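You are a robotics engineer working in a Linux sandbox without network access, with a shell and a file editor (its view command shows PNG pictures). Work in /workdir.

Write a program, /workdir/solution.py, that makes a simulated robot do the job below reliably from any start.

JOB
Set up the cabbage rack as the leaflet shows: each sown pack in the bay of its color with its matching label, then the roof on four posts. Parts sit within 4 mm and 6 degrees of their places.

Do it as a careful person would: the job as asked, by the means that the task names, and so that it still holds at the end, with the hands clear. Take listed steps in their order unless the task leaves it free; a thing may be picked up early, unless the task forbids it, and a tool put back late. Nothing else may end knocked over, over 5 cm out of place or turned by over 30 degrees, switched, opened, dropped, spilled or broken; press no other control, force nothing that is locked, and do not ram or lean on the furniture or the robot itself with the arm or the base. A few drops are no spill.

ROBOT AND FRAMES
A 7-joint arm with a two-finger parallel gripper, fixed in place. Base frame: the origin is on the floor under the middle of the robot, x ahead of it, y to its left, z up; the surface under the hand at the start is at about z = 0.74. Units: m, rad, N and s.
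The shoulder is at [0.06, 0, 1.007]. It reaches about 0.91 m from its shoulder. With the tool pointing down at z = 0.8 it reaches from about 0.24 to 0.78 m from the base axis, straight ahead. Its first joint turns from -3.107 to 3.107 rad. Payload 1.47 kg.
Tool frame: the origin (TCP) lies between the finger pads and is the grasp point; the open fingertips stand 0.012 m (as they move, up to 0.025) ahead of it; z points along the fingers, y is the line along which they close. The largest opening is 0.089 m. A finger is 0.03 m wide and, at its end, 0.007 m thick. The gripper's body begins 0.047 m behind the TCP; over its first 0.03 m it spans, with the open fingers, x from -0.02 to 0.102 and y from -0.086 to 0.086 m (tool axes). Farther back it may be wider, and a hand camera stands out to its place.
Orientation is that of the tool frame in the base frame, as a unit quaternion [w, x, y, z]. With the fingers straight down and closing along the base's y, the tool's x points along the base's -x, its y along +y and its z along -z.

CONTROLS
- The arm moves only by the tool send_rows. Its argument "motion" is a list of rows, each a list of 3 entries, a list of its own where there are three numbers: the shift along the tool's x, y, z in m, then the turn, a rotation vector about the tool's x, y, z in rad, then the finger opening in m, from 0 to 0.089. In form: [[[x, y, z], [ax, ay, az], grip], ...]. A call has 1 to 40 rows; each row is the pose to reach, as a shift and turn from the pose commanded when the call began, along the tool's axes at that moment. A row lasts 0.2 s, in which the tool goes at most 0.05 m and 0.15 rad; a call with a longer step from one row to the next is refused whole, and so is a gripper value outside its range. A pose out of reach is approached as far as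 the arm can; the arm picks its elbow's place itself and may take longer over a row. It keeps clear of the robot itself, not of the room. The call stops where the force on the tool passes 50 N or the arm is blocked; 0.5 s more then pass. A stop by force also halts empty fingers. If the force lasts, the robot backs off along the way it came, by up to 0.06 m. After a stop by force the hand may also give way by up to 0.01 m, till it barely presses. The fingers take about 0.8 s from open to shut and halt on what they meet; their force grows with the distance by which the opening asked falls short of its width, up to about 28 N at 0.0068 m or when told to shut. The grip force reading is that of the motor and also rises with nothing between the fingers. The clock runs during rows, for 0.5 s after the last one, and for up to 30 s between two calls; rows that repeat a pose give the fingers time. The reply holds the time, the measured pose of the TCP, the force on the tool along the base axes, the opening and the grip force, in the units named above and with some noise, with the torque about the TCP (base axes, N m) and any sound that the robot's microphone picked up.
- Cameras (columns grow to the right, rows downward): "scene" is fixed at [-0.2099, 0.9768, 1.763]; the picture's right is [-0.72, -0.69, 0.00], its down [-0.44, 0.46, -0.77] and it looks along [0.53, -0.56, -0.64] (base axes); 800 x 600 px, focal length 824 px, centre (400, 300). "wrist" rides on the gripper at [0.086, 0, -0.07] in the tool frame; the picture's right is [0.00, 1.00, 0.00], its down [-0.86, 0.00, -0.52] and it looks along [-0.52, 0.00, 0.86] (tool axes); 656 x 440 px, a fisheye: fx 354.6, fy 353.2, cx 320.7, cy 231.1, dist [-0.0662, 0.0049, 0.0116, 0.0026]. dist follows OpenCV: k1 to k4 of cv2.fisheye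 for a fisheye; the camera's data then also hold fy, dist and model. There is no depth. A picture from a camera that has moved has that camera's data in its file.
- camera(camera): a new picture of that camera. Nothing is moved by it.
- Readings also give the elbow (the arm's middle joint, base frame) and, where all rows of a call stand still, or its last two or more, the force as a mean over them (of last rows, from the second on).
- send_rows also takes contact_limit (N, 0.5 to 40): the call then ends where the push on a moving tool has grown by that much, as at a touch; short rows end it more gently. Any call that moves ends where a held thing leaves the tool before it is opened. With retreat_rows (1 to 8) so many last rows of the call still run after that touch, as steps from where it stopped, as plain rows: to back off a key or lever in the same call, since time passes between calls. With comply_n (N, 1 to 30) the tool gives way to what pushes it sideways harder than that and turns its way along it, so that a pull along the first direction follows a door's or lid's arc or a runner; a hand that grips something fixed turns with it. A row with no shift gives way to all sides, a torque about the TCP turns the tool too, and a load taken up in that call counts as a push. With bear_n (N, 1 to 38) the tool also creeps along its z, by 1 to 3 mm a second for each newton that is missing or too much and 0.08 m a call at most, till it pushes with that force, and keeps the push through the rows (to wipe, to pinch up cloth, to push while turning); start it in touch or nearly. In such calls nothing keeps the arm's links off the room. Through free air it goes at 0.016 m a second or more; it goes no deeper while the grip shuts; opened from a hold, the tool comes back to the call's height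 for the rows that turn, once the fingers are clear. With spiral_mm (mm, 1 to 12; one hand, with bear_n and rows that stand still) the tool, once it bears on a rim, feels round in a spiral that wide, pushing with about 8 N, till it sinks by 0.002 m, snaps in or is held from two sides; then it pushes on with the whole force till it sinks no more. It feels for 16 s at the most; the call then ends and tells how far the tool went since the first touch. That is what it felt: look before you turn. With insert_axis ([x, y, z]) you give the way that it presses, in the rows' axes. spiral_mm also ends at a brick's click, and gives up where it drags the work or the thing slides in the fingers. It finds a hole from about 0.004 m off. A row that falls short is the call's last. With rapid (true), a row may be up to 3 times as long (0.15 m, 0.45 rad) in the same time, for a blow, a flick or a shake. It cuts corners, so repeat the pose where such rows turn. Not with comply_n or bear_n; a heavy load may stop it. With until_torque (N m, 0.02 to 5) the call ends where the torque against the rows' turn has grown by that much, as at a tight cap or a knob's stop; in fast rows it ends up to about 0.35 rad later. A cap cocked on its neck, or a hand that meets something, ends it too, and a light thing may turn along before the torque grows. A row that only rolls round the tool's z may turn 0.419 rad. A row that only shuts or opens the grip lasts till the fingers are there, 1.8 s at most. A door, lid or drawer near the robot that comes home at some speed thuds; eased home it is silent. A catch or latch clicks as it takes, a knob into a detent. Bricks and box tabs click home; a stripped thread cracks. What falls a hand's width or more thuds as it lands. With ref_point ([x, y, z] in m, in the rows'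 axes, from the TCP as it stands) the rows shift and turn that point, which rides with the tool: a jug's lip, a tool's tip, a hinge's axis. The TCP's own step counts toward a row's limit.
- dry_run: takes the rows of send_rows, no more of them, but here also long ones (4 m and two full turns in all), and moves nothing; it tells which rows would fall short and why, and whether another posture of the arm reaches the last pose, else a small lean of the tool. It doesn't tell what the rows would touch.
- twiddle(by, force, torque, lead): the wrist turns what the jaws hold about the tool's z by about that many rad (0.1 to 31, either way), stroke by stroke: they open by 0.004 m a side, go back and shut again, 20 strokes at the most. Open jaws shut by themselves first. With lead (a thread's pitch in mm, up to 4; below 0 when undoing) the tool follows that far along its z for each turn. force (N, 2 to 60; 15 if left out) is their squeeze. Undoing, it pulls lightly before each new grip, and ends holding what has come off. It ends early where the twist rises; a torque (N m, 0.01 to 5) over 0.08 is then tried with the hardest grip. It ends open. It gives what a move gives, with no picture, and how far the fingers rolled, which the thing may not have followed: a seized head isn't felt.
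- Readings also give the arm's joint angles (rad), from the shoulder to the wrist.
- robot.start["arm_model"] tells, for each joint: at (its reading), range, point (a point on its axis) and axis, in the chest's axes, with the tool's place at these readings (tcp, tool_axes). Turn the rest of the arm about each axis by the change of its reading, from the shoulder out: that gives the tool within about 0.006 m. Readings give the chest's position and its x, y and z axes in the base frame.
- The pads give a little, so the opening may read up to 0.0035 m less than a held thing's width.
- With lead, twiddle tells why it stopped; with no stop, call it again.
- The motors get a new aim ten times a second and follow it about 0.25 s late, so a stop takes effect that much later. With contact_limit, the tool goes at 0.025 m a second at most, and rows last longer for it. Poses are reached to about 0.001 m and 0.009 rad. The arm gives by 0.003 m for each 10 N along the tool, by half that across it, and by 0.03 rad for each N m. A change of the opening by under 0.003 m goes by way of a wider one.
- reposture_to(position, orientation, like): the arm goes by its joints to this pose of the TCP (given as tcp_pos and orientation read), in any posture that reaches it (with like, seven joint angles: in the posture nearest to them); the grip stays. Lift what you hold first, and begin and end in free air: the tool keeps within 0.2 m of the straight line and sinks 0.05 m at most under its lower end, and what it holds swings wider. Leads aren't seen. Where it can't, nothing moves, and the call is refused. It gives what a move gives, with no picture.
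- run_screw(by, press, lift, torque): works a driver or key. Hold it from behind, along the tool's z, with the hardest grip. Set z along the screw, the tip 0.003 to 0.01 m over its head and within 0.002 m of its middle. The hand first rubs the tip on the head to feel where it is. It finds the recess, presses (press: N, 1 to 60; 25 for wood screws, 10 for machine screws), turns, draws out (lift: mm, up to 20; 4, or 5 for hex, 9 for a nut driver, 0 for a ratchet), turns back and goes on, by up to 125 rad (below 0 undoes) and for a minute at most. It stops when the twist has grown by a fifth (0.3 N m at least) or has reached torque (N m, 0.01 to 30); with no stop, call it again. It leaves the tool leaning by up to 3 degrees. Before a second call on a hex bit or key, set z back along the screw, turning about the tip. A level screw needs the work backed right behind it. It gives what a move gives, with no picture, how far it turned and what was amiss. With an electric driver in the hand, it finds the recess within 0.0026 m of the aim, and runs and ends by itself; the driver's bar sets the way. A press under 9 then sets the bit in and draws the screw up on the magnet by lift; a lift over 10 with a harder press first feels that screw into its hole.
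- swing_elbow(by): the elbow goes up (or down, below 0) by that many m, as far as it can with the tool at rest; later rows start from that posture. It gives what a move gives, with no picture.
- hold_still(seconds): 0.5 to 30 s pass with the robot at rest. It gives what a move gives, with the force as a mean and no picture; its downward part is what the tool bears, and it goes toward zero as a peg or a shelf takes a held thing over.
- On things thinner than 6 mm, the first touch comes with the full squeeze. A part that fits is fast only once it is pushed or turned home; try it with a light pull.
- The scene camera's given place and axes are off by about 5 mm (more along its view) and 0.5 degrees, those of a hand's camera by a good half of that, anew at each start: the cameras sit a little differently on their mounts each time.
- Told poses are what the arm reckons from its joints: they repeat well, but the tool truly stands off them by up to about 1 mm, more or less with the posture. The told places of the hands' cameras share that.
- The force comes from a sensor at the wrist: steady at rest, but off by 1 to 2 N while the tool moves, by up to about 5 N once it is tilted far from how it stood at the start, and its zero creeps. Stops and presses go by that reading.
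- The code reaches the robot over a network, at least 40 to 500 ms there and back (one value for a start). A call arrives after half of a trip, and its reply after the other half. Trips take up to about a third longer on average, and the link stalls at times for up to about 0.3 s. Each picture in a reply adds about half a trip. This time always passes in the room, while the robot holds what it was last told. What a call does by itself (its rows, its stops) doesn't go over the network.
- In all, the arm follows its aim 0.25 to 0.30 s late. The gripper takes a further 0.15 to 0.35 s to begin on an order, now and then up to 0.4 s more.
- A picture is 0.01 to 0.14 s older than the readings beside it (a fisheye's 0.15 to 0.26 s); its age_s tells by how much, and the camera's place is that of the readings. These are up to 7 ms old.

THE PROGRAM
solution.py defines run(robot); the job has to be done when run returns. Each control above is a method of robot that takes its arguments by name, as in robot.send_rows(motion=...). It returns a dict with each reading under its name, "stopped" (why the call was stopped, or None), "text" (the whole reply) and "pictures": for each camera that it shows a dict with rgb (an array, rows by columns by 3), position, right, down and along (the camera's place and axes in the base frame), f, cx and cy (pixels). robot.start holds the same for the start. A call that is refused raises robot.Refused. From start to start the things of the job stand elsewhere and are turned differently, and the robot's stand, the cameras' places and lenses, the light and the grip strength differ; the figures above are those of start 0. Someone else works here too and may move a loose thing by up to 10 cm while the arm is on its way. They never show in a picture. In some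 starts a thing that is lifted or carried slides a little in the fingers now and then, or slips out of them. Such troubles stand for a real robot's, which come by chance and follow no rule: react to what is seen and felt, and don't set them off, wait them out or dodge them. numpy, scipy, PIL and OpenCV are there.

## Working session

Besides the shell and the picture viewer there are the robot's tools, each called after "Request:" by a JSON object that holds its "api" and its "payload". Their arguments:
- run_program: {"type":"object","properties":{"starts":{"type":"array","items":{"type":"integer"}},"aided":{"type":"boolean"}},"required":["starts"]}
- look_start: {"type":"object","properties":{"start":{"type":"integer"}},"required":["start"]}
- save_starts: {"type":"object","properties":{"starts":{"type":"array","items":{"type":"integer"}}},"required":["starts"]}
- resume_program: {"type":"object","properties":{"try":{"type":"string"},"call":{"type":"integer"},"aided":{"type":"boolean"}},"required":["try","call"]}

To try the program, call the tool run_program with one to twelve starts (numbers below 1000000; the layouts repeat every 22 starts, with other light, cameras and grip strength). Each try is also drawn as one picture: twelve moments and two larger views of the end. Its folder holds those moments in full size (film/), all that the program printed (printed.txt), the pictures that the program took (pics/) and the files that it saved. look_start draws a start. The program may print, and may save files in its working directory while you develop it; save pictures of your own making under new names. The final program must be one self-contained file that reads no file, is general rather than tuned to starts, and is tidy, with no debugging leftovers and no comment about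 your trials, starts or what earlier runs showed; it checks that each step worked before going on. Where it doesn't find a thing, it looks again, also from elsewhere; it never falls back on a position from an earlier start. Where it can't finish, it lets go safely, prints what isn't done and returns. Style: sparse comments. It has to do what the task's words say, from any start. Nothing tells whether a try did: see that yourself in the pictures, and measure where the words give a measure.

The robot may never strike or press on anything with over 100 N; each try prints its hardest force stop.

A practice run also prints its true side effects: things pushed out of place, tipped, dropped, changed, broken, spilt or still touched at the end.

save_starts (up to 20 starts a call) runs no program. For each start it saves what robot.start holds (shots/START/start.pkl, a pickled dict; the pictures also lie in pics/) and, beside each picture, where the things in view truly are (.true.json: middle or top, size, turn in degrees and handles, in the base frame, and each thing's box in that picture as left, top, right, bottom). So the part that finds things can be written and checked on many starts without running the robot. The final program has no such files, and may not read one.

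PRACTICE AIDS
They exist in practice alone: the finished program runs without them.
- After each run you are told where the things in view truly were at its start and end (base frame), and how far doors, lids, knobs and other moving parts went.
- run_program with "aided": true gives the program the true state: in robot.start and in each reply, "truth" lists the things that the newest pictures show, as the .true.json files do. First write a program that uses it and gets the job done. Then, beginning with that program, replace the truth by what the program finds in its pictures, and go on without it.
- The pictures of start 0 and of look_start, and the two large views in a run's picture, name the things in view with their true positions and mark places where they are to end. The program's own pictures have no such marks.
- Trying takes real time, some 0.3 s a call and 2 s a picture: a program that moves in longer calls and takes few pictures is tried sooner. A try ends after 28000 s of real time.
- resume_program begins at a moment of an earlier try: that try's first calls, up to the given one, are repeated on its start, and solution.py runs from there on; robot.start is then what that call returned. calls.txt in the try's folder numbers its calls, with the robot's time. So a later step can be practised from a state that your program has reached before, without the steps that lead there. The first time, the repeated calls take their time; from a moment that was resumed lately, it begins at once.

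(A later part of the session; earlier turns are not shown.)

```bash
cd /workdir && cat src/p3_job.py
```

```text
# ---------------------------------------------------------------- the bench

Hold = collections.namedtuple('Hold', 'name pose grip')
NOTHING = np.zeros((0, 3))


def proven(name, quality, score, least=0.72):
    """Whether enough of a thing's edges and of its colours were found; plenty of the one makes up for the other."""
    return (quality > 0.5 and score > min(least, 1.5 - quality)) or (name in ('rack', 'roof') and quality > 0.3 and score > 0.85)


class Bench:
    """What is known of the things on the bench, and the looks and moves that keep clear of them."""

    def __init__(self, robot):
        self.robot, self.arm = robot, Arm(robot)
        self.grey, self.fix, self.ground = None, np.zeros(6), None
        self.at, self.bays, self.lost, self.fallen = {}, {}, {}, set()
        self.held, self.misses = None, 0
        self.on = {name: (block, Pose([x, 0, BLOCK_FLOOR]))
                   for block, names, seats in (('post block', POSTS, POST_SEATS), ('label block', LABELS, LABEL_SEATS))
                   for name, x in zip(names, seats)}

    def riders(self, name):
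        direct = [rider for rider, (carrier, _) in self.on.items() if carrier == name]
        return direct + [further for rider in direct for further in self.riders(rider)]

    def place(self, name, pose):
        """Notes a thing's pose, and with it that of all that it carries."""
        self.at[name] = pose
        if name in self.on:
            self.on[name] = self.on[name][0], self.at[self.on[name][0]].inverse() @ pose
        for rider, (carrier, where) in list(self.on.items()):
            if carrier == name:
                self.place(rider, pose @ where)

    def forget(self, name):
        self.on.pop(name, None)
        self.fallen.discard(name)
        return self.at.pop(name)

    def holes(self):
        """Which post stands in which hole of the rack."""
        return {post: np.hypot(*(HOLES - self.on[post][1].p[:2]).T).argmin() for post in self.riders('rack') if post in POSTS}

    def model(self, name, laden=True):
        riders = self.riders(name)
        if name == 'post block':
            return post_block_model([POSTS.index(post) for post in riders])
        if name == 'label block':
            return label_block_model()
        if name == 'rack':
            packs = [pack for pack in PACKS if pack in riders]
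            model = rack_model([self.bays[pack] for pack in packs], self.holes().values())
            for pack in packs if laden else ():
                model.include(pack_model(colour_of(pack)), self.on[pack][1], 0.25)
        elif name in PACKS + LABELS:
            model = (pack_model if name in PACKS else label_model)(colour_of(name))
        else:
            model = roof_model() if name == 'roof' else post_model()
        if name in ['rack'] + self.riders('rack') and name != 'roof':
            model.solids = [(self.at[name].inverse() @ self.at[rider], SIZES[kind(rider)]) for rider in self.riders('rack')]
        return model

    def obstacles(self, without=None):
        shapes = [pose(SHAPES[kind(name)]) for name, pose in self.at.items() if name != without]
        return np.asfortranarray(np.vstack([NOTHING] + shapes), np.float32)

    def room(self, pose, obstacles):
        least = clearance(pose, self.arm.gap, obstacles)
        if self.held:
            least = min(least, load_clearance(self.held.name, pose @ self.held.pose, obstacles, SAG[kind(self.held.name)]))
        return least

    @property
    def load(self):
        return self.arm.pose @ self.held.pose

    def travel(self, goal):
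        """Takes the hand and its load to a pose by the lowest way that is clear."""
        arm, obstacles = self.arm, self.obstacles()
        start = arm.aim
        ends = [self.room(pose, obstacles) for pose in (start, goal)]
        high, best = max(start.p[2], goal.p[2]), None
        for height, inward in [(None, 0)] + [(high + up, inward) for up in (0, 0.03, 0.06, 0.1, 0.15, 0.22) for inward in (0, 0.08)]:
            goals = [goal]
            if height is not None:
                over = [within_reach(pose.shifted((height - pose.p[2]) * UP), min(0.01, spare_reach(pose))) for pose in (start, goal)]
                drawn = [within_reach(pose.shifted(-inward * heading_vector(azimuth(pose.p)))) for pose in over]
                goals = [over[0], *(drawn if inward else []), over[1], goal]
            poses = arm.route(goals, 0.015, 0.12)
            merit = min(spare_reach(pose) for pose in poses) - min(0.004, spare_reach(start), spare_reach(goal)) + 1e-4
            for pose in poses:
                if best is not None and merit < best[0]:
                    break
                wanted = min(0.012, *[end - 0.001 + 0.15 * np.hypot(*(pose.p - at.p)[:2]) for end, at in zip(ends, (start, goal))])
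                merit = min(merit, self.room(pose, obstacles) - wanted)
            if best is None or merit > best[0]:
                best = merit, goals
            if merit >= 0:
                break
        if best[0] < 0: note('   tight way', best[0], ends, goal.p)  # DEV
        if best[0] < -0.008 or ends[1] < 0.001:
            raise Setback('no clear way')
        arm.move(*best[1])

    def go_up(self):
        """Takes the hand up into free air; there a wrist or an elbow that has wound up is set right."""
        arm, side = self.arm, azimuth(self.arm.aim.p)
        high = Pose(SHOULDER + 0.5 * heading_vector(side) + 0.13 * UP, tool(side))
        if arm.wound_up:
            with contextlib.suppress(Setback):
                self.travel(within_reach(Pose(high.p, arm.aim.R)))
            return arm.unwind()
        self.travel(high)

    def limber_up(self):
        if self.arm.wound_up and (self.misses or not self.held):
            self.go_up()

    def look(self):
        picture = self.robot.camera(camera='wrist')['pictures']['wrist']
        return View(picture, self.grey, self.fix, self.arm.pose, self.arm.gap)

    def without_load(self, view):
        if self.held:
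            view.cover(self.load(SHAPES[kind(self.held.name)]))
        return view

    def look_at(self, point, height, back=0.0, heading=None):
        """A picture of a point from about `height` above it and `back` before it, or as near to that as can be."""
        heading = azimuth(point) if heading is None else heading
        self.limber_up()
        obstacles, options = self.obstacles(), []
        for further, higher, off in itertools.product(span(-0.24, 0.28, 0.04), (0, 0.04, 0.1, -0.04, 0.16), (0, -10, -20, 10)):
            eye = point + (height + higher) * UP - (back + further) * heading_vector(heading)
            R = tool(heading, np.arctan2(back + further, height + higher) + (24 + off) * DEG)
            options.append((abs(further) + max(higher, -2 * higher) + 0.002 * abs(off), Pose(eye - R @ CAMERA_AT, R)))
        for _, pose in sorted(options, key=lambda option: option[0]):
            if spare_reach(pose) > 0.015 and comfortable(pose, bend=WELL_BENT) and self.room(pose, obstacles) > 0.02:
                self.travel(pose)
                return self.without_load(self.look())
        raise Setback('no place to look from')

    def taken(self, name):
        others = ['rack', 'roof'] + (['post block', 'label block'] if 'block' in name else [])
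        return [(self.at[other], SIZES[other]) for other in others if other in self.at and other != name and other not in self.on]

    def spot(self, name, view, centre, within):
        """Searches a picture for a thing that stands on the bench; gives the best pose and a score, over 1 if sure."""
        model = self.model(name)
        pose, score = search(view, model, centre, within, taken=self.taken(name))
        pose, quality = fit([view], model, pose)
        sure = score > 0.5 and proven(name, quality, agreement(view, model, pose))
        return self.facing(name, pose), sure + 0.6 * score + 0.3 * quality

    def facing(self, name, pose):
        """Of the two ways that a two-sided thing can be read, the one known before, else that of the rack."""
        like = self.at.get(name, self.at.get('rack'))
        if name in PACKS or name == 'rack' or like is None or pose.R[:, 0] @ like.R[:, 0] >= 0:
            return pose
        return pose @ Pose(np.zeros(3), turn(np.pi * UP))

    def measure(self, name, view):
        """Updates a thing's pose from a picture, also if it has been moved; tells whether it was seen."""
        model, known = self.model(name), self.at[name]
        near, _ = search(view, model, known.p, 0.03, known.yaw + np.arange(-12, 13, 3) * DEG)
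        fits = [fit([view], model, start) for start in (known, near)]
        scores = [(quality, agreement(view, model, pose)) for pose, quality in fits]
        best = int(sum(scores[1]) > sum(scores[0]) + 0.03)
        pose, (quality, score) = fits[best][0], scores[best]
        note('   measure', name, best, quality, score, (pose.p - known.p) * 1000, wrap(pose.yaw - known.yaw) / DEG, off_truth(name, pose))  # DEV
        least = 0.72 if name in PACKS else 0.25 if self.held and self.held.name == 'roof' else 0.55
        if not proven(name, quality, score, least) or pose.distance(known) > 0.006:
            pose, score = self.spot(name, view, known.p, 0.16)
            note('   searched', name, score, (pose.p - known.p) * 1000)  # DEV
            if score < 1:
                return False
        if name == 'rack':
            # The packs have play in their bays, so the rack's own edges decide.
            own, quality = fit([view], self.model(name, laden=False), pose, reach=0.004)
            note('   own edges', quality, (own.p - pose.p) * 1000, off_truth(name, own))  # DEV
            pose = own if quality > 0.6 else pose
        self.place(name, pose)
        return True

    def glance(self, view, but=None):
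        """Measures anew all that stands loose and is well in sight."""
        for name in STANDING:
            if name in self.at and name != but and name not in self.on and name not in self.fallen:
                top = self.at[name](outline(*np.array(SIZES[kind(name)][:2]) / 2, SIZES[kind(name)][2], 0.02))
                if view.sees(top).all() and np.linalg.norm(top - view.camera.p, axis=1).max() < 0.45:
                    self.measure(name, view)

    def sweeps(self):
        middle = azimuth(self.at['rack'].p if 'rack' in self.at else self.arm.pose.p)
        return [(middle + side * DEG, 0.42) for side in (0, 38, -34, 20, -20, 60, -55, 85, -80) if abs(middle + side * DEG) < 1.7]

    def look_out(self, heading, out):
        """A picture from high up, and the place on the bench that it is aimed at."""
        self.travel(Pose(SHOULDER + out * heading_vector(heading) + 0.1 * UP, tool(heading, 40 * DEG)))
        return self.without_load(self.look()), SHOULDER + (out + 0.13) * heading_vector(heading)

    def survey(self, names):
        """Sweeps the bench from above till the named things are found; gives the picture that shows each best."""
        found = {name: (0.0, None, None) for name in names}
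        sweeps, followed = self.sweeps(), set()
        for count in range(len(sweeps) + len(names)):
            doubtful = [name for name in names if found[name][0] < (1.65 if count < 5 else 1)]
            hints = [name for name in doubtful if name not in followed and count >= 3]
            if hints:
                followed.add(hints[0])
                heading, out = azimuth(found[hints[0]][1].p), np.clip(radius(found[hints[0]][1].p) - 0.15, 0.42, 0.66)
            elif doubtful and sweeps:
                heading, out = sweeps.pop(0)
            else:
                break
            view, centre = self.look_out(heading, out)
            for name in names:
                pose, score = self.spot(name, view, centre, 0.42)
                if score > found[name][0]:
                    found[name] = score, pose, view
                    if score > 1:
                        self.place(name, pose)
            note('survey', heading / DEG, out, *['%s %.2f' % (n[:3], f[0]) for n, f in found.items()])  # DEV
        missing = [name for name in names if found[name][0] < 1]
        if missing:
            raise Setback('not found: ' + ', '.join(missing))
        return {name: found[name][2] for name in names}

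    def locate(self, name, height=0.26):
        """Looks at a thing from close by; if it is not there, from higher up and then all over the bench."""
        for rise in (0, 0.14, None):
            if rise is None:
                self.survey([name])
            view = self.look_at(self.at[name].p + 0.04 * UP, height + (rise or 0))
            if self.measure(name, view):
                return view
        raise Setback(name + ' not found')

    def for_finding(self, name, view, decoys=()):
        """The view, told of all else that is known to be in it."""
        tags = self.at['rack'](lattice(span(-0.145, 0.145, 0.005), (-0.078, -0.07, -0.062), (0.028, 0.036, 0.044)))
        things = [(points, (0, 0)) for points in (tags, *decoys)]
        for other, pose in self.at.items():
            alike = np.array([colour_of(other) == colour_of(name) or {other, name} <= set(POSTS), kind(other) == kind(name)])
            if other != name:
                things.append((pose(SHAPES[kind(other)]), 0.5 * ~alike * (other != 'leaflet')))
        view.expect(things)
        return view

    def on_ground(self, points):
        """Whether points lie over the part of the bench that things stood on at first."""
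        return all(cv2.pointPolygonTest(self.ground, tuple(map(float, point[:2])), False) >= 0 for point in points)

    def tag(self, bay):
        return self.at['rack'](lattice((bay - 2) * BAY_PITCH + span(-0.018, 0.018, 0.006), -0.068, RACK_SIZE[2]))

    def hunt(self, name, guesses):
        """The pose of a part that has got away, and whether it has fallen; looks near where it was last, then all over."""
        hint, height = np.r_[self.lost[name](centre_of(name))[:2], TABLE], 0.36 if name in POSTS + ['roof'] else 0.27
        self.arm.set_grip(OPEN)
        decoys, seat, best = [], guesses[0], (0.2, None)

        def find(views, centre, within):
            views, relief = [self.for_finding(name, view, decoys) for view in views], relief_of(self.obstacles(), self.ground)
            pose, likeness = find_anyhow(name, views, centre, within, relief, [self.lost[name], *guesses])
            note('   hunted' if len(views) > 1 else '   hunt', name, likeness, pose(centre_of(name)), pose.R[2], off_truth(name, pose))  # DEV
            return pose, likeness

        for sweep in [None] + self.sweeps()[:7]:
            view, centre = self.look_out(*sweep) if sweep else (self.look_at(hint, height + 0.08), hint)
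            within = 0.36 if sweep else 0.25
            if name in STANDING:
                pose, score = self.spot(name, view, centre, within)
                if score > 1:
                    return pose, False
            pose, likeness = find([view], centre, within)
            if likeness > 0.22:
                centre, guesses = np.r_[pose(centre_of(name))[:2], min(pose(centre_of(name))[2], TABLE + 0.05)], [pose, *guesses]
                aside = 0.09 * heading_vector(azimuth(centre) + np.pi / 2)
                views = [self.look_at(centre + k * aside, height, back, azimuth(centre)) for k, back in ((-1, -0.03), (0, 0.11), (1, -0.03))]
                for view in views:
                    self.glance(view)
                pose, likeness = find(views, centre, 0.12)
                if likeness > (0.18 if pose.distance(seat) < 0.004 else 0.35):
                    return pose, True
                best = max(best, (likeness, pose), key=lambda found: found[0])
                decoys.append(guesses.pop(0)(SHAPES[kind(name)]))
        if best[1] is None:
            raise Setback('the %s is not to be found' % name)
        return best[1], True

    def get_to_know(self):
        """Finds everything, and the hand camera's true place on its mount."""
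        arm = self.arm
        self.grey = bench_grey(self.robot.start['pictures']['wrist']['rgb'])
        first = View(self.robot.start['pictures']['wrist'], self.grey, self.fix, arm.pose, arm.gap)
        pose, score = self.spot('rack', first, arm.pose.p, 0.5)
        arm.move(within_reach(Pose([*arm.pose.p[:2], 1.1], arm.aim.R)))
        if score < 1:
            self.survey(['rack'])
        else:
            self.at['rack'] = pose
        views = self.survey(STANDING)
        rack = self.at['rack']
        view = self.look_at(rack([0, 0.04, 0.04]), 0.4)
        if not self.measure('rack', view):
            view = self.locate('rack', 0.4)
        self.at['leaflet'] = find_leaflet(view, self.at['rack'])
        self.calibrate(view)
        for name in STANDING[1:]:
            views[name].correct(self.fix)
            pose, score = self.spot(name, views[name], self.at[name].p, 0.04)
            if score > 1:
                self.place(name, pose)
        self.ground = cv2.convexHull(np.vstack([self.at[name](SHAPES[kind(name)])[:, :2] for name in STANDING]).astype(np.float32))

    def calibrate(self, overview):
        rack, model, views = self.at['rack'], self.model('rack'), [overview]
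        back = rack.yaw + np.pi / 2
        for heading, lean, height in ((90, 0, 0.25), (0, 0, 0.17), (-90, 0, 0.25), (0, 30, 0.17)):
            self.travel(within_reach(Pose(rack([0, -0.03, height]), tool(back + heading * DEG, lean * DEG)), 0.03))
            views.append(self.look())
        fixes = {reach: np.zeros(6) for reach in (0.008, 0.012, 0.018)}
        fits = [(*fit(views, model, rack, reach=reach, fix=fix), fix) for reach, fix in fixes.items()]
        pose, quality, fix = max(fits, key=lambda found: found[1])
        for view in views:
            view.correct(fix)
        note('calibrated', fix * 1000, quality, off_truth('rack', pose))  # DEV
        if quality < 0.55:
            raise Setback('the pictures of the rack do not agree')
        self.fix, self.at['rack'] = fix, pose
        self.bays = match_colours([overview, views[-1]], [self.tag(bay) for bay in range(5)], PACKS)


def match_colours(views, places, names):
    """Which of the places, each a set of points, shows the colour of which part."""
    shares = np.nan_to_num([[[view.share(colour_of(name), points) for points in places] for name in names] for view in views]).max(axis=0)
    rows = range(len(names))
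    order = max(itertools.permutations(rows), key=lambda order: shares[rows, order].sum())
    note('   colours', order, shares[rows, order])  # DEV
    if shares[rows, order].min() < 0.06:
        raise Setback('the colours could not be told')
    return dict(zip(names, order))
```

```bash
cd /workdir && cat src/p4_steps.py
```

```text
# ---------------------------------------------------------------- the job

# How far a part may have slid in the fingers, along and about the tool's axes.
SLIDE = np.array([0.008, 0.0004, 0.012, 0.01, 0.25, 0.01])
PECKS = [(0, 0), (1, 0), (-1, 0), (0, 1), (0, -1), (2, 0), (-2, 0)]
PATIENCE, MOST_STEPS, MOST_THINKING = 48, 160, 1500


def sits_in(name, pose, seat, play=0.0):
    centre = centre_of(name)
    turned = min(pose.angle(Pose(seat.p, seat.R @ turn(angle * DEG * UP))) for angle in SOCKETS[kind(name)].turns)
    off, tilt = {'label': (0.007, 14 * DEG), 'post': (0.005, 9 * DEG)}.get(kind(name), (0.005, 5 * DEG))
    return np.linalg.norm(pose(centre) - seat(centre)) < off + play and turned < tilt


class Job(Planner):
    def __init__(self, robot):
        super().__init__(robot)
        self.done, self.prepared, self.roof_moves = set(), set(), 0
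        self.doubts, self.shown, self.last_shown, self.upset, self.aside = 0, False, None, False, False
        self.origin = None, None

    # ---- taking

    def confirm(self, name, view):
        """Updates the pose of a part that is about to be taken; tells whether it was seen."""
        if name in self.fallen:
            pose, likeness = find_near(name, [self.for_finding(name, view)], self.at[name], 0.002 * LEVEL_WAY)
            note('   confirm', name, likeness, (pose.p - self.at[name].p) * 1000, off_truth(name, pose))  # DEV
            if likeness > 0.3:
                self.at[name] = pose
            return likeness > 0.3
        return self.measure(self.on[name][0] if name in self.on else name, view)

    def lose(self, name):
        self.done.discard(name)
        self.lost[name] = self.forget(name)

    def pick(self, names):
        arm, fallen = self.arm, [name for name in names if name in self.fallen]
        # Taking other packs first makes room for a fallen one, unless that is in their way.
        urgent = any(name not in PACKS or (abs(self.at['rack'].local(self.at[name].p)[:2]) < (0.25, 0.14)).all() for name in fallen)
        grasp = self.choose(fallen) or self.choose([name for name in names if name not in fallen and not urgent])
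        name = (fallen or names)[0]
        if grasp is None and name != 'roof' and self.apart(name, 'roof') < 0.02 and self.roof_moves < 3:
            grasp = self.plan('roof', self.at['roof'], 1, 0.002)
        if grasp is None and self.at[name].p[2] > TABLE + 0.15:
            self.lose(name)
            raise Setback('the %s cannot be got at' % name)
        if grasp is None:
            return self.nudge(name)
        name, before = grasp.name, self.at[grasp.name]
        back = standoff(grasp.hand, before(SHAPES[kind(name)]))
        arm.set_grip(self.can_take(grasp, before, self.obstacles(name), 0.001))
        self.failed.append(grasp.hand)
        self.travel(backed(grasp.hand, back))
        self.failed.pop()
        view = self.look()
        if not self.confirm(name, view):
            return self.locate(self.on[name][0], 0.36) if name in self.on else self.lose(name)
        self.glance(view, self.on[name][0] if name in self.on else name)
        pose = self.at[name]
        grasp = grasp._replace(hand=pose @ before.inverse() @ grasp.hand)
        opening = self.can_take(grasp, pose, self.obstacles(name), 0.001)
        if opening and pose.distance(before) < 0.01 and pose.angle(before) < 8 * DEG:
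            arm.set_grip(opening)
            arm.move(backed(grasp.hand, back - 0.012))
            self.take(grasp)

    def take(self, grasp):
        arm, name, pose, opening = self.arm, grasp.name, self.at[grasp.name], self.arm.grip
        away = arm.aim
        if arm.feel(grasp.hand.p - arm.aim.p, 5) and not (grasp.touch and arm.pose.distance(grasp.hand) < 0.005):
            trouble = 'the fingers met something on the way to the ' + name
        elif name in STANDING and name not in self.fallen and not (
                self.measure(name, self.look()) and self.at[name].distance(pose) < 0.005 and self.at[name].angle(pose) < 5 * DEG):
            trouble = 'the %s is not where it was' % name
        else:
            if grasp.touch:
                arm.set_grip(min(opening, grasp.width + 0.012))
                arm.feel(-(OVER_FLOOR + 0.004) * UP, 3, 0.0015)
            arm.set_grip(grasp.grip.squeeze)
            note('   gripped', name, arm.gap, arm.force, (arm.pose.p - grasp.hand.p) * 1000)  # DEV
            trouble = None if self.holds(grasp.grip) and arm.gap < 1.5 * grasp.width + 0.002 else 'the fingers missed the ' + name
        if trouble:
            self.failed.append(grasp.hand)
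            arm.set_grip(opening)
            arm.move(away, step=0.012)
            if name in self.fallen:
                self.lose(name)
            raise Setback(trouble)
        rise = LIFT if name in self.on or name in self.fallen else 0.03
        self.origin = self.on.get(name, (None,))[0], pose
        self.held = Hold(name, self.between_pads(arm.pose.inverse() @ self.forget(name), grasp.grip), grasp.grip)
        self.misses, self.doubts, self.shown, self.upset = 0, 0, False, False
        self.aside = grasp.askew or (name == 'roof' and len(self.done) < len(PARTS) - 1)
        sabotage(self)  # DEV
        arm.shift(rise * UP, 0.009)

    @staticmethod
    def between_pads(pose, grip):
        """A part's pose in the hand once the pads have squared it and brought it to their middle."""
        axis = max((pose.R @ axis for axis in grip.axes), key=lambda axis: axis @ Y)
        pad = (fingertip(grip.width) - PAD) * UP
        pose = Pose(pad, turn_between(axis, Y)) @ pose.shifted(-pad)
        return pose.shifted(-pose(grip.points[0])[1] * Y)

    def holds(self, grip):
        return self.arm.gap > max(0.4 * grip.width, grip.squeeze + 0.0012)

    def check_hold(self):
        name, inhand, grip = self.held
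        if not self.holds(grip):
            raise Setback('the %s has left the fingers' % name)
        slid = POST_SHAFT - inhand.local([0, 0, fingertip(0)])[2]
        if name in POSTS and self.arm.gap < 0.8 * grip.width and slid > 0.012:
            self.held = Hold(name, inhand @ Pose(-(slid + 0.004) * UP), grip)
            raise Setback('the %s has slid down to its tenon' % name)

    def nudge(self, name):
        """Pushes or draws a part that the fingers cannot get round into the open."""
        arm, before = self.arm, self.at[name]
        hand, on_top, by = self.plan_nudge(name)
        note('   nudge', name, hand.p, tool_angles(hand.R) / DEG, on_top, by)  # DEV
        self.failed.append(hand)
        arm.set_grip(0.0)
        self.travel(hand.shifted(0.04 * UP))
        if self.confirm(name, self.look()) and self.at[name].distance(before) < 0.01:
            touched = arm.feel(-(0.04 + 0.01 * on_top) * UP, 3, 0.003)
            if touched == on_top and arm.pose.p[2] < hand.p[2] + 0.01:
                self.at[name] = self.at[name].shifted(by)
                if on_top:
                    arm.follow(4 * [arm.aim] + arm.route([arm.aim.shifted(by)], 0.006), bear_n=12, insert_axis=(-UP @ arm.aim.R).tolist())
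                else:
                    arm.feel(by + 0.006 * unit(by), 7, 0.004)
                arm.follow(arm.route([arm.aim.shifted(0.025 * UP - 0.008 * unit(by))], 0.008))
                arm.settle()
            arm.shift(0.03 * UP)
        self.lose(name)

    # ---- the part in the hand

    def hand_for(self, pose):
        return pose @ self.held.pose.inverse()

    def note_load(self, pose):
        self.held = self.held._replace(pose=self.arm.pose.inverse() @ pose)

    def slid(self, views, spread=SLIDE):
        hand = self.arm.pose
        return find_near(self.held.name, views, self.load, spread, hand.R, self.load.local(hand([0, 0, PAD])))[0]

    def see_load(self):
        """Measures how the load sits in the fingers; gives the picture with it blanked out, or None if that took a trip."""
        self.check_hold()
        name, view, load = self.held.name, self.look(), self.load
        if held_blind(name, self.held.pose):
            pose, sure = load, True
        elif name in STANDING:
            pose, sure = self.fit_load(view)
        elif name in POSTS:
            pose, quality = fit([view], post_model(), load, np.array([0.001, 0.001, 0.001, 0.05, 0.05, 1e-5]), 0.008, load.local(self.arm.pose.p))
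            sure = quality > 0.3 and pose.distance(load) < (0.008 if self.shown else 0.004)
            note('   held post', quality, (pose.p - load.p) * 1000, off_truth(name, pose))  # DEV
        elif abs(self.held.pose.R[1, 1]) > 0.5:
            # A label that is held by its faces shows only its edge: that tells whether it has slid, but not how.
            pose, sure = load, abs(label_end(view, name, load, self.arm.pose.p)) < 0.0055
            note('   held label', label_end(view, name, load, self.arm.pose.p) * 1000, off_truth(name, load))  # DEV
        else:
            pose, sure = self.fit_label(view)
        if sure:
            self.note_load(pose)
        elif self.doubts < 3:
            return self.show_load()
        return self.without_load(view)

    def fit_load(self, view):
        """The pose of a held pack or roof by its edges, and whether that is sure."""
        name, load = self.held.name, self.load
        model, pivot = self.model(name), load.local(self.arm.pose.p)
        starts = [load]
        for _ in range(2):
            fits = [fit([view], model, start, LOOSE, pivot=pivot) for start in starts]
            quality, score, pose = max(((q, agreement(view, model, pose), pose) for pose, q in fits), key=lambda f: f[0] + f[1])
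            note('   held', name, quality, score, load.local(pose.p) * 1000, turn_vector(load.R.T @ pose.R) / DEG, off_truth(name, pose))  # DEV
            if quality > 0.65 and score > 0.8 and len(starts) == 1:
                break
            found = self.slid([view], SLIDE + (0, 0.003, 0, 0.12, 0, 0.12))
            starts = [pose, found] + ([found @ Pose(np.zeros(3), turn(np.pi * UP))] if name in PACKS else [])
        return pose, quality > 0.5 and score > 0.6

    def fit_label(self, view):
        """The same for a label that is held by its edges."""
        load = self.load
        model, pivot = self.model(self.held.name), load.local(self.arm.pose([0, 0, 0.025]))
        fits = [fit([view], model, start, np.array([0.001, 0.001, 0.003, 0.1, 0.02, 0.03]), 0.004, pivot) for start in (load, self.slid([view]))]
        pose, quality = max(fits, key=lambda f: f[1])
        note('   held label by edges', [f[1] for f in fits], (pose.p - load.p) * 1000, pose.tilt / DEG, off_truth(self.held.name, load), off_truth(self.held.name, pose))  # DEV
        return pose, quality > 0.45

    def scene_view(self, grey=None, fix=np.zeros(6)):
        picture = self.robot.camera(camera='scene')['pictures']['scene']
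        grey = bench_grey(picture['rgb']) if grey is None else grey
        return View(picture, grey, fix, self.arm.pose, self.arm.gap), grey

    def show_load(self):
        """Holds the load side on to the scene camera, which sees what the hand's camera cannot tell."""
        name, rack, model = self.held.name, self.at['rack'], self.model('rack')
        self.doubts += 1
        before, grey = self.scene_view()
        side, obstacles, options = heading_of(before.camera.p - rack.p), self.obstacles(), []
        lean = lean_of(turn_between(self.load.R[:, 2], UP) @ self.arm.pose.R)
        skin = Skin(name, 900, np.zeros(3))
        material = skin.patches[0][0]
        for x, y, z, sign in itertools.product(span(-0.3, 0.3, 0.1), (-0.25, -0.18, -0.1), (0.1, 0.17), (-1, 1)):
            hand = Pose(rack([x, y, z]), tool(side + sign * np.pi / 2, np.clip(lean, -0.5, 0.5)))
            hand = hand.shifted(-hand.R @ self.held.pose.p)
            load = hand @ self.held.pose
            behind = before.share(material, load(3 * SHAPES[kind(name)] - 2 * centre_of(name)))
            if comfortable(hand, 2.6) and self.room(hand, obstacles) > 0.025 and not np.isnan(behind):
                hidden = max(hidden_by_arm(hand, load.p, before.camera.p), -0.03)
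                tried = self.doubts > 1 and hand.distance(self.last_shown) < 0.15
                risk = tried + 1.5 * (not self.on_ground([load.p]))
                options.append((10 * hidden + 2 * behind + risk + hand.distance(self.arm.pose), len(options), hand))
        if not options:
            raise Setback('no place to show the ' + name)
        self.last_shown = min(options)[-1]
        self.travel(self.last_shown)
        self.check_hold()
        scene, _ = self.scene_view(grey)
        scene.expected[..., 1] = 1 - cv2.dilate(before.material(material), np.ones((3, 3)))
        seen, _ = search(before, model, rack.p, 0.04, rack.yaw + np.arange(-2, 3) * DEG)
        fix = np.r_[0, 0, 0, turn_vector(turn_between(unit(before.told.local(seen.p)), unit(before.told.local(rack.p))))]
        quality = fit([before, scene], model, rack, np.full(6, 1e-4), 0.008, fix=fix)[1]
        pose = self.slid([scene] if name in POSTS else [self.look(), scene], 1.3 * SLIDE)
        likeness = skin.likeness([scene], pose)
        note('   shown', quality, fix * 1000, likeness, self.load.local(pose.p) * 1000, turn_vector(self.arm.pose.R.T @ pose.R @ self.load.R.T @ self.arm.pose.R) / DEG, off_truth(name, self.load), off_truth(name, pose))  # DEV
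        if quality > 0.3 and likeness > 0.3:
            self.note_load(pose)
            self.shown = True

    # ---- placing

    def bring(self, pose):
        """Carries the load to a pose; it comes from above, as it may have slid on the way."""
        hand = self.hand_for(pose)
        self.travel(within_reach(hand.shifted((SAG[kind(self.held.name)] - SAG['pack']) * UP), min(0.004, spare_reach(hand))))
        self.check_hold()
        if self.arm.aim.distance(hand) > 0.005:
            self.arm.move(hand)

    def carry(self):
        self.check_hold()
        name, inhand, _ = self.held
        if self.upset:
            self.upset = False
            return self.see_load() if name in STANDING else self.show_load()
        seat = self.misses < 3 and not self.aside and self.way_in(name, inhand, self.arm.gap, self.obstacles(), self.arm.aim)
        self.put_in(name, seat) if seat else self.put_down(name)

    def lower(self, to, stages):
        """Lowers the load through (height over `to`, force, step) till it touches; gives that height, or None."""
        for height, limit, step in stages:
            if self.arm.feel((to.p[2] + height - self.load.p[2]) * UP, limit, step):
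                self.check_hold()
                note('   lowered', (self.load.p - to.p) * 1000, self.arm.force, self.arm.gap)  # DEV
                return self.load.p[2] - to.p[2]
        note('   no touch')  # DEV

    def release(self, pose):
        arm, name = self.arm, self.held.name
        opening = access(arm.pose.shifted(0.003 * UP), arm.gap, self.obstacles())
        arm.set_grip(opening[1] if opening[0] > 0 else arm.gap + 0.0055)
        self.held = None
        self.at[name] = pose
        with contextlib.suppress(Setback):
            arm.move(backed(arm.aim, standoff(arm.pose, pose(SHAPES[kind(name)]))), step=0.012)

    def put_down(self, name):
        if name in PACKS and self.see_load() is None:
            return
        place = self.free_place()
        self.bring(place.shifted(HOVER * UP))
        view = self.see_load() if name in STANDING else self.without_load(self.look())
        if view is None or self.load.angle(place) > 5 * DEG:
            return
        self.glance(view)
        if box_distance(place, corners_of(SIZES[kind(name)])[None], self.obstacles()) < 0.006:
            return
        self.arm.move(self.hand_for(place.shifted(0.02 * UP)))
        self.lower(place, ((0.006, 3, 0.005), (-0.025, 3, 0.0012)))
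        self.release(place)
        if name not in STANDING or place.tilt > DEG:
            self.fallen.add(name)
        if not self.confirm(name, self.look()):
            self.lose(name)
        if name == 'roof':
            self.roof_moves += 1
            self.prepared.discard(name)
            for other in self.fallen - {name}:
                self.lose(other)

    def put_in(self, name, seat):
        arm, socket = self.arm, SOCKETS[kind(name)]
        carrier, before = self.seat(name)
        self.bring(seat.shifted((socket.depth + HOVER) * UP - socket.before * before.R[:, 1]))
        expected, view = self.load, self.see_load()
        if view is None:
            return
        if not self.measure('rack', view) and (name, 'rack') not in self.prepared:
            self.prepared.add((name, 'rack'))
            return self.relocate_rack()
        if name in LABELS:
            self.place(carrier, self.check_seated(carrier, view) or self.at[carrier])
        seat = self.seat(name)[1] @ before.inverse() @ seat
        if seat.distance(before) > 0.01 or self.load.distance(expected) > 0.01 or self.load.angle(seat) > 6 * DEG:
            return
        arm.move(self.hand_for(seat.shifted((socket.depth + HOVER - 0.008) * UP)))
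        stages = ((socket.depth + 0.005, 4, 0.005), (socket.depth - 0.009, socket.rim, 0.0015), (0.006, socket.touch, 0.005), (-0.012, socket.touch, 0.0012))
        ahead = heading_vector(tool_angles(arm.aim.R)[0])
        for along, across in np.roll(PECKS, -self.misses * (name == 'roof'), axis=0):
            by = (seat.p - self.load.p) * (1, 1, 0) + 0.0022 * (along * ahead + across * np.cross(UP, ahead))
            if np.linalg.norm(by) > 0.0005:
                arm.shift(by)
            height = self.lower(seat, stages)
            if height is not None and height < socket.home:
                self.release(seat)
                self.mount(name, carrier, seat)
                return self.verify(name, [self.look()] if name in STANDING else [])
            if height is None or abs(height - socket.depth) > 0.005 or (name in LABELS and not self.shown):
                break
            arm.shift((socket.depth + 0.005 - height) * UP)
        self.misses += 1
        arm.shift((seat.p[2] + socket.depth + HOVER - self.load.p[2]).clip(0.015) * UP, 0.008)
        if name != 'roof':
            self.prepared.discard((name, 'rack'))
            self.relocate_rack() if name in PACKS or self.misses > 1 else self.show_load()

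    def relocate_rack(self):
        """Looks for the rack again; the roof has to be set aside for that, as it fills the picture."""
        if self.held.name == 'roof':
            self.aside = True
        else:
            self.locate('rack', 0.42)

    # ---- checking

    def mount(self, name, carrier, pose):
        self.on[name] = carrier, self.at[carrier].inverse() @ pose
        self.place(name, pose)
        self.fallen.discard(name)
        if carrier == self.seat(name)[0]:
            self.done.add(name)

    def check_seated(self, name, view):
        """The pose of a part if a picture shows it in its seat, or in its block."""
        seat = self.seat(name)[1] if name in self.done else self.at[name]
        if name in POSTS:
            pose, quality = find_near(name, [self.for_finding(name, view)], self.at[name], np.array([0.0015] * 3 + [0.03] * 3))
        else:
            pose, quality = fit([view], self.model(name), self.at[name], LOOSE / 3, 0.005, (1 + (name in STANDING)) * centre_of(name))
        note('   seated', name, quality, seat.local(pose(centre_of(name)) - centre_of(name)) * 1000, pose.tilt / DEG, sits_in(name, pose, seat), off_truth(name, pose))  # DEV
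        return pose if quality > (0.3 if name in POSTS else 0.5) and sits_in(name, pose, seat, 0.005 * (name not in self.done)) else None

    def facing_side(self, name):
        pose = self.at[name]
        return min(pose.yaw + np.pi / 2, pose.yaw - np.pi / 2, key=lambda heading: abs(wrap(heading - azimuth(pose.p))))

    def verify(self, name, views):
        """Makes sure that a part is where it is thought to sit, by the given pictures or by new ones from two sides."""
        base = 'rack' if name in self.done else self.on[name][0]
        point, height, backs = self.at[name](1.4 * centre_of(name)), 0.19, (-0.11, 0.11)
        if name not in PACKS + LABELS:
            point, height, backs = self.at[base].p + 0.1 * UP, 0.28, (0.0, 0.14)
        closer = (self.look_at(point, height, back, self.facing_side(base)) for back in backs)
        if not any(self.check_seated(name, view) for view in itertools.chain(views, closer)):
            self.lose(name)

    def find_again(self, name):
        """A part that was lost over its seat or on its way from its block may have dropped in; else it is hunted for."""
        last, (carrier, seat), (block, taken_at) = self.lost[name], self.seat(name), self.origin
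        sockets = [(carrier, seat)] * bool(last.distance(seat) > 0.001 and np.hypot(*(last.p - seat.p)[:2]) < 0.025)
        sockets += [self.origin] * (block == kind(name) + ' block')
        self.origin = None, taken_at
        for socket in sockets:
            del self.lost[name]
            self.mount(name, *socket)
            self.verify(name, [])
            if name in self.on:
                return
            self.lost[name] = last
        self.at[name], fallen = self.hunt(name, [seat, taken_at or last])
        del self.lost[name]
        if sits_in(name, self.at[name], seat):
            self.mount(name, carrier, seat)
        elif fallen:
            self.fallen.add(name)

    def read_labels(self):
        """Finds out which label stands where in their block."""
        for _ in range(3):
            block = self.at['label block']
            view = self.look_at(block.p + 0.06 * UP, 0.2, -0.09, self.facing_side('label block'))
            if not self.measure('label block', view):
                self.locate('label block')
            elif self.at['label block'].distance(block) < 0.02:
                break
        block = self.at['label block']
        faces = [block(lattice(x + span(-0.012, 0.012, 0.001), 0, span(0.04, 0.108, 0.002))) for x in LABEL_SEATS]
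        for name, k in match_colours([view], faces, LABELS).items():
            self.place(name, block @ Pose([LABEL_SEATS[k], 0, BLOCK_FLOOR]))

    def inspect(self):
        """Looks over all that is set up, before the roof hides it."""
        views = [self.locate('rack', 0.4)]
        views.append(self.look_at(self.at['rack'].p + 0.06 * UP, 0.3, 0.16, self.at['rack'].yaw + np.pi / 2))
        for name in PARTS[:-1]:
            self.verify(name, views[::1 if name in PACKS else -1])

    def prepare(self, what):
        {'label': self.read_labels, 'post': lambda: self.locate('post block', 0.36), 'roof': self.inspect}[what]()
        self.prepared.add(what)

    def next_step(self):
        if self.ground is None:
            return self.get_to_know,
        if self.held:
            return self.carry,
        if self.lost:
            return self.find_again, next(iter(self.lost))
        left = [name for name in PARTS if name not in self.done]
        if left and left[0] not in PACKS and kind(left[0]) not in self.prepared:
            return self.prepare, kind(left[0])
        if left:
            alike = [name for name in left if kind(name) == kind(left[0])]
            return self.pick, sorted(alike, key=lambda name: radius(self.at[name].p))

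    def recover(self):
        """After a setback: notes what has left the fingers, and gets clear of whatever the hand touches."""
        arm = self.arm
        arm.settle()
        if self.held and not self.holds(self.held.grip):
            note('LOST', self.held.name, self.load.p)  # DEV
            self.lost[self.held.name], self.held = self.load, None
        elif self.held:
            self.misses, self.upset = self.misses + 1, True
        clear = within_reach(arm.pose.shifted(0.04 * UP))
        for _ in range(2):
            if arm.pose.p[2] < min(1.05, clear.p[2] - 0.01):
                arm.follow(arm.route([clear], 0.012))
        if self.ground is not None:
            self.glance(self.without_load(self.look()))

    def complete(self):
        """Works till all is done or nothing helps any more; gives the last trouble."""
        most, strain, trouble = 0, 0, None
        for _ in timely(range(MOST_STEPS), MOST_THINKING):
            if not self.next_step() or strain >= PATIENCE:
                break
            step, *what = self.next_step()
            checkpoint(self, step.__name__, *what)  # DEV
            try:
                self.limber_up()
                step(*what)
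            except Exception as caught:
                note('SETBACK', caught) if isinstance(caught, (Setback, self.robot.Refused)) else note('CRASH', repr(caught), [(f.name, f.lineno) for f in traceback.extract_tb(caught.__traceback__)])  # DEV
                strain, trouble = strain + (12 if step == self.find_again else 3), caught
                with contextlib.suppress(Setback, self.robot.Refused):
                    self.recover()
            most, strain = max(most, len(self.done)), 0 if len(self.done) > most else strain + 1
        return trouble

    def withdraw(self):
        """Sets down what is still held and takes the hand away."""
        arm = self.arm
        for attempt in range(6):
            try:
                if not self.held:
                    return self.go_up()
                if attempt < 3:
                    self.put_down(self.held.name)
                elif arm.feel((TABLE - arm.pose.p[2]) * UP, 4) and self.load(SHAPES[kind(self.held.name)])[:, 2].min() < TABLE + 0.08:
                    self.release(self.load)
            except (Setback, self.robot.Refused):
                self.recover()


def run(robot):
    job = Job(robot)
    restore(job)  # DEV
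    trouble = job.complete()
    job.withdraw()
    left = [name for name in PARTS if name not in job.done]
    print('Not done: %s (%s).' % (', '.join(left), trouble) if left else 'The cabbage rack is set up.')
```

```bash
cd /workdir && cat src/p2_arm.py; cat tmp/t115.py
```

```text
# ---------------------------------------------------------------- the arm

FLIP = np.diag([1.0, -1.0, -1.0])
SHOULDER = np.array([0.06, 0.0, 1.007])
UPPER_ARM, FOREARM, FOREARM_KINK, HAND_LENGTH, WRIST_OFFSET = 0.298, 0.351, 0.222, 0.247, 0.076
FOREARM_RADIUS, WELL_BENT = 0.06, 0.25
CAMERA_AT = np.array([0.086, 0.0, -0.07])
OPEN = 0.089
SAG = collections.defaultdict(lambda: 0.012, post=0.05)


class Setback(Exception):
    """A step did not work out."""


def tool(heading, lean=0.0, roll=0.0):
    """Tool axes: fingers down and the camera's side toward `heading`, then the fingers leant that way."""
    return turn(heading * UP) @ turn([roll, -lean, 0]) @ FLIP


def tool_angles(R):
    heading = np.arctan2(R[1, 0] + R[0, 1], R[0, 0] - R[1, 1])
    roll, lean, _ = turn_vector(turn(-heading * UP) @ R @ FLIP)
    return np.array([heading, -lean, roll])


def azimuth(point):
    return heading_of(point - SHOULDER)


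def radius(point):
    return np.hypot(*(point - SHOULDER)[:2])


def wrist_of(pose):
    return pose.p - HAND_LENGTH * pose.R[:, 2]


def spare_reach(pose):
    """By how much a pose lies within the arm's reach, toward its outer or its inner limit."""
    v = wrist_of(pose) - SHOULDER
    along = v @ pose.R[:, 2]
    across = np.sqrt(max(v @ v - along ** 2, 0))
    return min(UPPER_ARM + FOREARM - np.hypot(across - WRIST_OFFSET, along), np.hypot(v[0], v[1]) - 0.2)


def forearm(pose):
    """About where the elbow is and the forearm ends, and how far the hand is bent in from its line."""
    z, outward = pose.R[:, 2], heading_vector(azimuth(wrist_of(pose)))
    end = wrist_of(pose) - WRIST_OFFSET * unit(outward - z * (outward @ z))
    far = np.linalg.norm(end - SHOULDER)
    slope = np.arcsin((end[2] - SHOULDER[2]) / far) - np.arccos(min(1, (far ** 2 + FOREARM ** 2 - UPPER_ARM ** 2) / (2 * far * FOREARM)))
    return end - FOREARM * (np.cos(slope) * outward + np.sin(slope) * UP), end, slope - FOREARM_KINK - np.arctan2(z[2], z @ outward)


def wrist_twist(pose):
    """About how far the last joint is from the middle of its range."""
    return wrap(tool_angles(pose.R)[0] - azimuth(wrist_of(pose)))


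def comfortable(pose, twist=2.95, bend=-1.0):
    return spare_reach(pose) > 0.006 and abs(wrist_twist(pose)) < twist and forearm(pose)[2] > bend


def within_reach(pose, spare=0.01):
    for _ in range(40):
        if spare_reach(pose) >= spare:
            break
        outward = heading_vector(azimuth(wrist_of(pose)))
        pose = pose.shifted((0.01 if radius(wrist_of(pose)) < 0.3 else -0.01) * outward)
    return pose


def box_distance(pose, boxes, points):
    """The least distance, up to 0.03 m and below 0 inside, of points from some boxes in a frame."""
    local = np.float32(pose.R.T) @ points.T - np.float32(pose.p @ pose.R)[:, None]
    low, high = np.float32(boxes).transpose(1, 0, 2)[..., None]
    local = local[:, ((local > low.min(axis=0) - 0.03) & (local < high.max(axis=0) + 0.03)).all(axis=0)].copy()
    beyond = np.maximum(low - local, local - high)
    return float((np.sqrt((np.maximum(beyond, 0) ** 2).sum(axis=1)) + np.minimum(beyond.max(axis=1), 0)).min(initial=0.03))


def line_distance(points, start, end):
    along = np.clip((points - start) @ (end - start) / np.sum((end - start) ** 2), 0, 1)
    return np.linalg.norm(points - start - np.outer(along, end - start), axis=1).min(initial=1.0)


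def clearance(pose, gap, obstacles):
    """The least distance of the hand and the forearm from the bench and the obstacles, up to 0.03 m."""
    boxes = hand_boxes(gap)
    middle, half = boxes.mean(axis=1), (boxes[:, 1] - boxes[:, 0]) / 2
    elbow, end, _ = forearm(pose)
    least = min((pose(middle)[:, 2] - half @ np.abs(pose.R[2])).min() - TABLE, end[2] - FOREARM_RADIUS - TABLE)
    high = obstacles[obstacles[:, 2] > min(end[2], elbow[2]) - FOREARM_RADIUS - 0.03]
    return min(least, box_distance(pose, boxes[:8], obstacles), box_distance(pose, boxes[8:], obstacles), line_distance(high, elbow, end) - FOREARM_RADIUS)


def load_clearance(name, pose, obstacles, sag=0.0):
    """The same for a carried part, with some room under it in case that it slides."""
    box = corners_of(SIZES[kind(name)]) - np.outer((sag * max(pose.R[2, 2], 0), 0), UP)
    return min(box_distance(pose, box[None], obstacles), pose(box_corners(box))[:, 2].min() - TABLE)


def hidden_by_arm(pose, point, eye):
    """How far the arm, with the hand at a pose, comes into the line of sight from an eye to a point."""
    sight = np.linspace(point, eye, 50)
    joints = [SHOULDER, *forearm(pose)[:2], wrist_of(pose), pose([0, 0, -0.1])]
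    return max(width - line_distance(sight, a, b) for a, b, width in zip(joints, joints[1:], (0.16, 0.16, 0.09, 0.07)))


def polar_of(pose):
    return np.r_[radius(pose.p), pose.p[2], azimuth(pose.p), tool_angles(pose.R)]


def from_polar(out, height, side, *angles):
    return Pose([*(SHOULDER + out * heading_vector(side))[:2], height], tool(*angles))


def arc(start, end, step, swing):
    """Poses in even steps between two that are given by radius, height, azimuth and the tool's angles."""
    change = end - start
    length = np.linalg.norm([*change[:2], change[2] * max(start[0], end[0])])
    count = int(np.ceil(max(length / step, np.abs(change[3:]).sum() / swing, 1e-6)))
    return [from_polar(*polar) for polar in np.linspace(start, end, count + 1)[1:]]


class Arm:
    def __init__(self, robot):
        self.robot, self.grip = robot, OPEN
        self.read(robot.start)

    def read(self, reply, aim=None):
        w, x, y, z = reply['orientation']
        self.pose = Pose(reply['tcp_pos'], Rotation.from_quat([x, y, z, w]).as_matrix())
        self.gap, self.joints = reply['finger_gap'], np.array(reply['joint angles'])
        self.force = np.array(reply['ft_force'])
        # Rows count from the commanded pose, which is not told; it is followed here and drawn toward the readings.
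        if aim is None or aim.distance(self.pose) > 0.003 or aim.angle(self.pose) > 0.025:
            self.aim = self.pose
        else:
            self.aim = Pose(aim.p + 0.3 * (self.pose.p - aim.p), aim.R @ turn(0.3 * turn_vector(aim.R.T @ self.pose.R)))

    def follow(self, poses, **options):
        """Runs through the poses, one a row; tells whether it got to the end without a stop."""
        for first in range(0, len(poses), 40):
            part = poses[first:first + 40]
            steps = [self.aim.inverse() @ pose for pose in part]
            rows = [[step.p.tolist(), turn_vector(step.R).tolist(), float(self.grip)] for step in steps]
            reply = self.robot.send_rows(motion=rows, **options)
            self.read(reply, None if reply['stopped'] else part[-1])
            if reply['stopped'] or self.pose.distance(part[-1]) > 0.006 or self.pose.angle(part[-1]) > 0.04:
                'contact_limit' in options and 'as much as was asked' in str(reply['stopped']) or note('   STOP', reply['stopped'], self.pose.p, part[-1].p, self.force, self.gap, self.joints)  # DEV
                return False
        return True

    def route(self, goals, step=0.035, swing=0.12):
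        """Rows through the goals, in arcs about the shoulder, with the hand turning the way that the last joint allows."""
        poses, here = [], self.aim
        twist = -self.joints[6] + wrap(wrist_twist(here) + self.joints[6])
        for goal in goals:
            before, after = polar_of(here), polar_of(goal)
            change = np.r_[after[:2] - before[:2], wrap(after[2:] - before[2:])]
            twist += change[3] - wrap(azimuth(wrist_of(goal)) - azimuth(wrist_of(here)))
            if abs(twist) > np.pi + 0.3 or (abs(twist) > np.pi and abs(change[3]) > 0.6):
                change[3] += wrap(twist) - twist
                twist = wrap(twist)
            leg = arc(before, before + change, step, swing)
            if abs(change[3]) > 0.6 and not all(comfortable(pose, np.inf, WELL_BENT) for pose in leg):
                # A leaning hand that swings round may flip the wrist over or leave the reach, so it turns upright.
                upright = [(before + change * (way, way, way, turned, 0, 0)) * (1, 1, 1, 1, 0, 0) for way, turned in ((0.2, 0), (0.8, 1))]
                stops = [before, *(np.r_[radius(within_reach(from_polar(*stop)).p), stop[1:]] for stop in upright), before + change]
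                leg = [pose for start, end in zip(stops, stops[1:]) for pose in arc(start, end, step, swing)]
            poses += leg
            here = goal
        return poses

    def move(self, *goals, step=0.035):
        poses = self.route(goals, step)
        if not self.follow(poses + 2 * poses[-1:]):
            raise Setback('the arm was stopped on its way')

    def shift(self, by, step=0.02):
        self.move(self.aim.shifted(by), step=step)

    def feel(self, by, limit, step=0.005):
        """Shifts slowly and stops at a touch; tells whether it touched."""
        return not self.follow(self.route([self.aim.shifted(by)], step), contact_limit=limit)

        if opening != self.grip:
            self.grip = opening
            self.follow(3 * [self.aim])

    def settle(self):
        self.read(self.robot.hold_still(seconds=0.5), self.aim)

    @property
    def wound_up(self):
        return abs(self.joints[2]) > 0.8 or abs(self.joints[4]) > 1.5 or self.joints[5] < -0.2

    def pose_at(self, joints):
        model = self.robot.start['arm_model']
        pose = Pose(model['tcp'], np.transpose(model['tool_axes']))
        for change, point, axis in list(zip(joints - model['at'], np.array(model['point']), np.array(model['axis'])))[::-1]:
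            pose = Pose(point, turn(change * axis)) @ pose.shifted(-point)
        return pose.shifted(SHOULDER[2] * UP)

    def reposture(self, joints):
        pose = self.pose_at(joints)
        x, y, z, w = Rotation.from_matrix(pose.R).as_quat()
        self.read(self.robot.reposture_to(position=pose.p.tolist(), orientation=[w, x, y, z], like=joints.tolist()))
        note('   reposture', self.joints)  # DEV

    def unwind(self):
        """Raises the arm from the shoulder if it is low; then brings the elbow up and the wrist straight, in hops if need be."""
        if self.pose.p[2] < 1.05:
            self.reposture(self.joints - (1.1 - self.pose.p[2]) / radius(self.pose.p) * np.eye(7)[1])
        for hops in (3 if self.joints[5] < 0 else 1, 2, 5, 8):
            with contextlib.suppress(self.robot.Refused):
                for joints in np.linspace(self.joints, [azimuth(self.pose.p), 0.1, 0.0, 1.4, 0.0, 1.6, 0.0], hops + 1)[1:]:
                    self.reposture(joints)
                return
            note('   refused', hops)  # DEV


from off import *
from off import _NOTES
R=Run('035_start115'); j=R.job(108); arm=j.arm
print(arm.joints, arm.pose.p, tool_angles(arm.pose.R)/DEG)
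g=j.choose(['yellow pack']); name=g.name
back=standoff(g.hand,j.at[name](SHAPES['pack'])); goal=backed(g.hand,back); arm.gap=j.can_take(g,j.at[name],j.obstacles(name),.001)
print(goal.p, tool_angles(goal.R)/DEG)
obstacles=j.obstacles(); start=arm.aim; high=max(start.p[2],goal.p[2])
for height, inward in [(None, 0)] + [(high + up, inward) for up in (0, 0.06,  0.15, 0.22) for inward in (0, 0.08)]:
    goals=[goal]
    if height is not None:
        over = [within_reach(pose.shifted((height - pose.p[2]) * UP), min(0.01, spare_reach(pose))) for pose in (start, goal)]
        drawn = [within_reach(pose.shifted(-inward * heading_vector(azimuth(pose.p)))) for pose in over]
        goals = [over[0], *(drawn if inward else []), over[1], goal]
    poses=arm.route(goals,.015,.12)
    print(height,inward,len(poses),min(spare_reach(p) for p in poses),min(j.room(p,obstacles) for p in poses), np.argmin([spare_reach(p) for p in poses]))
```

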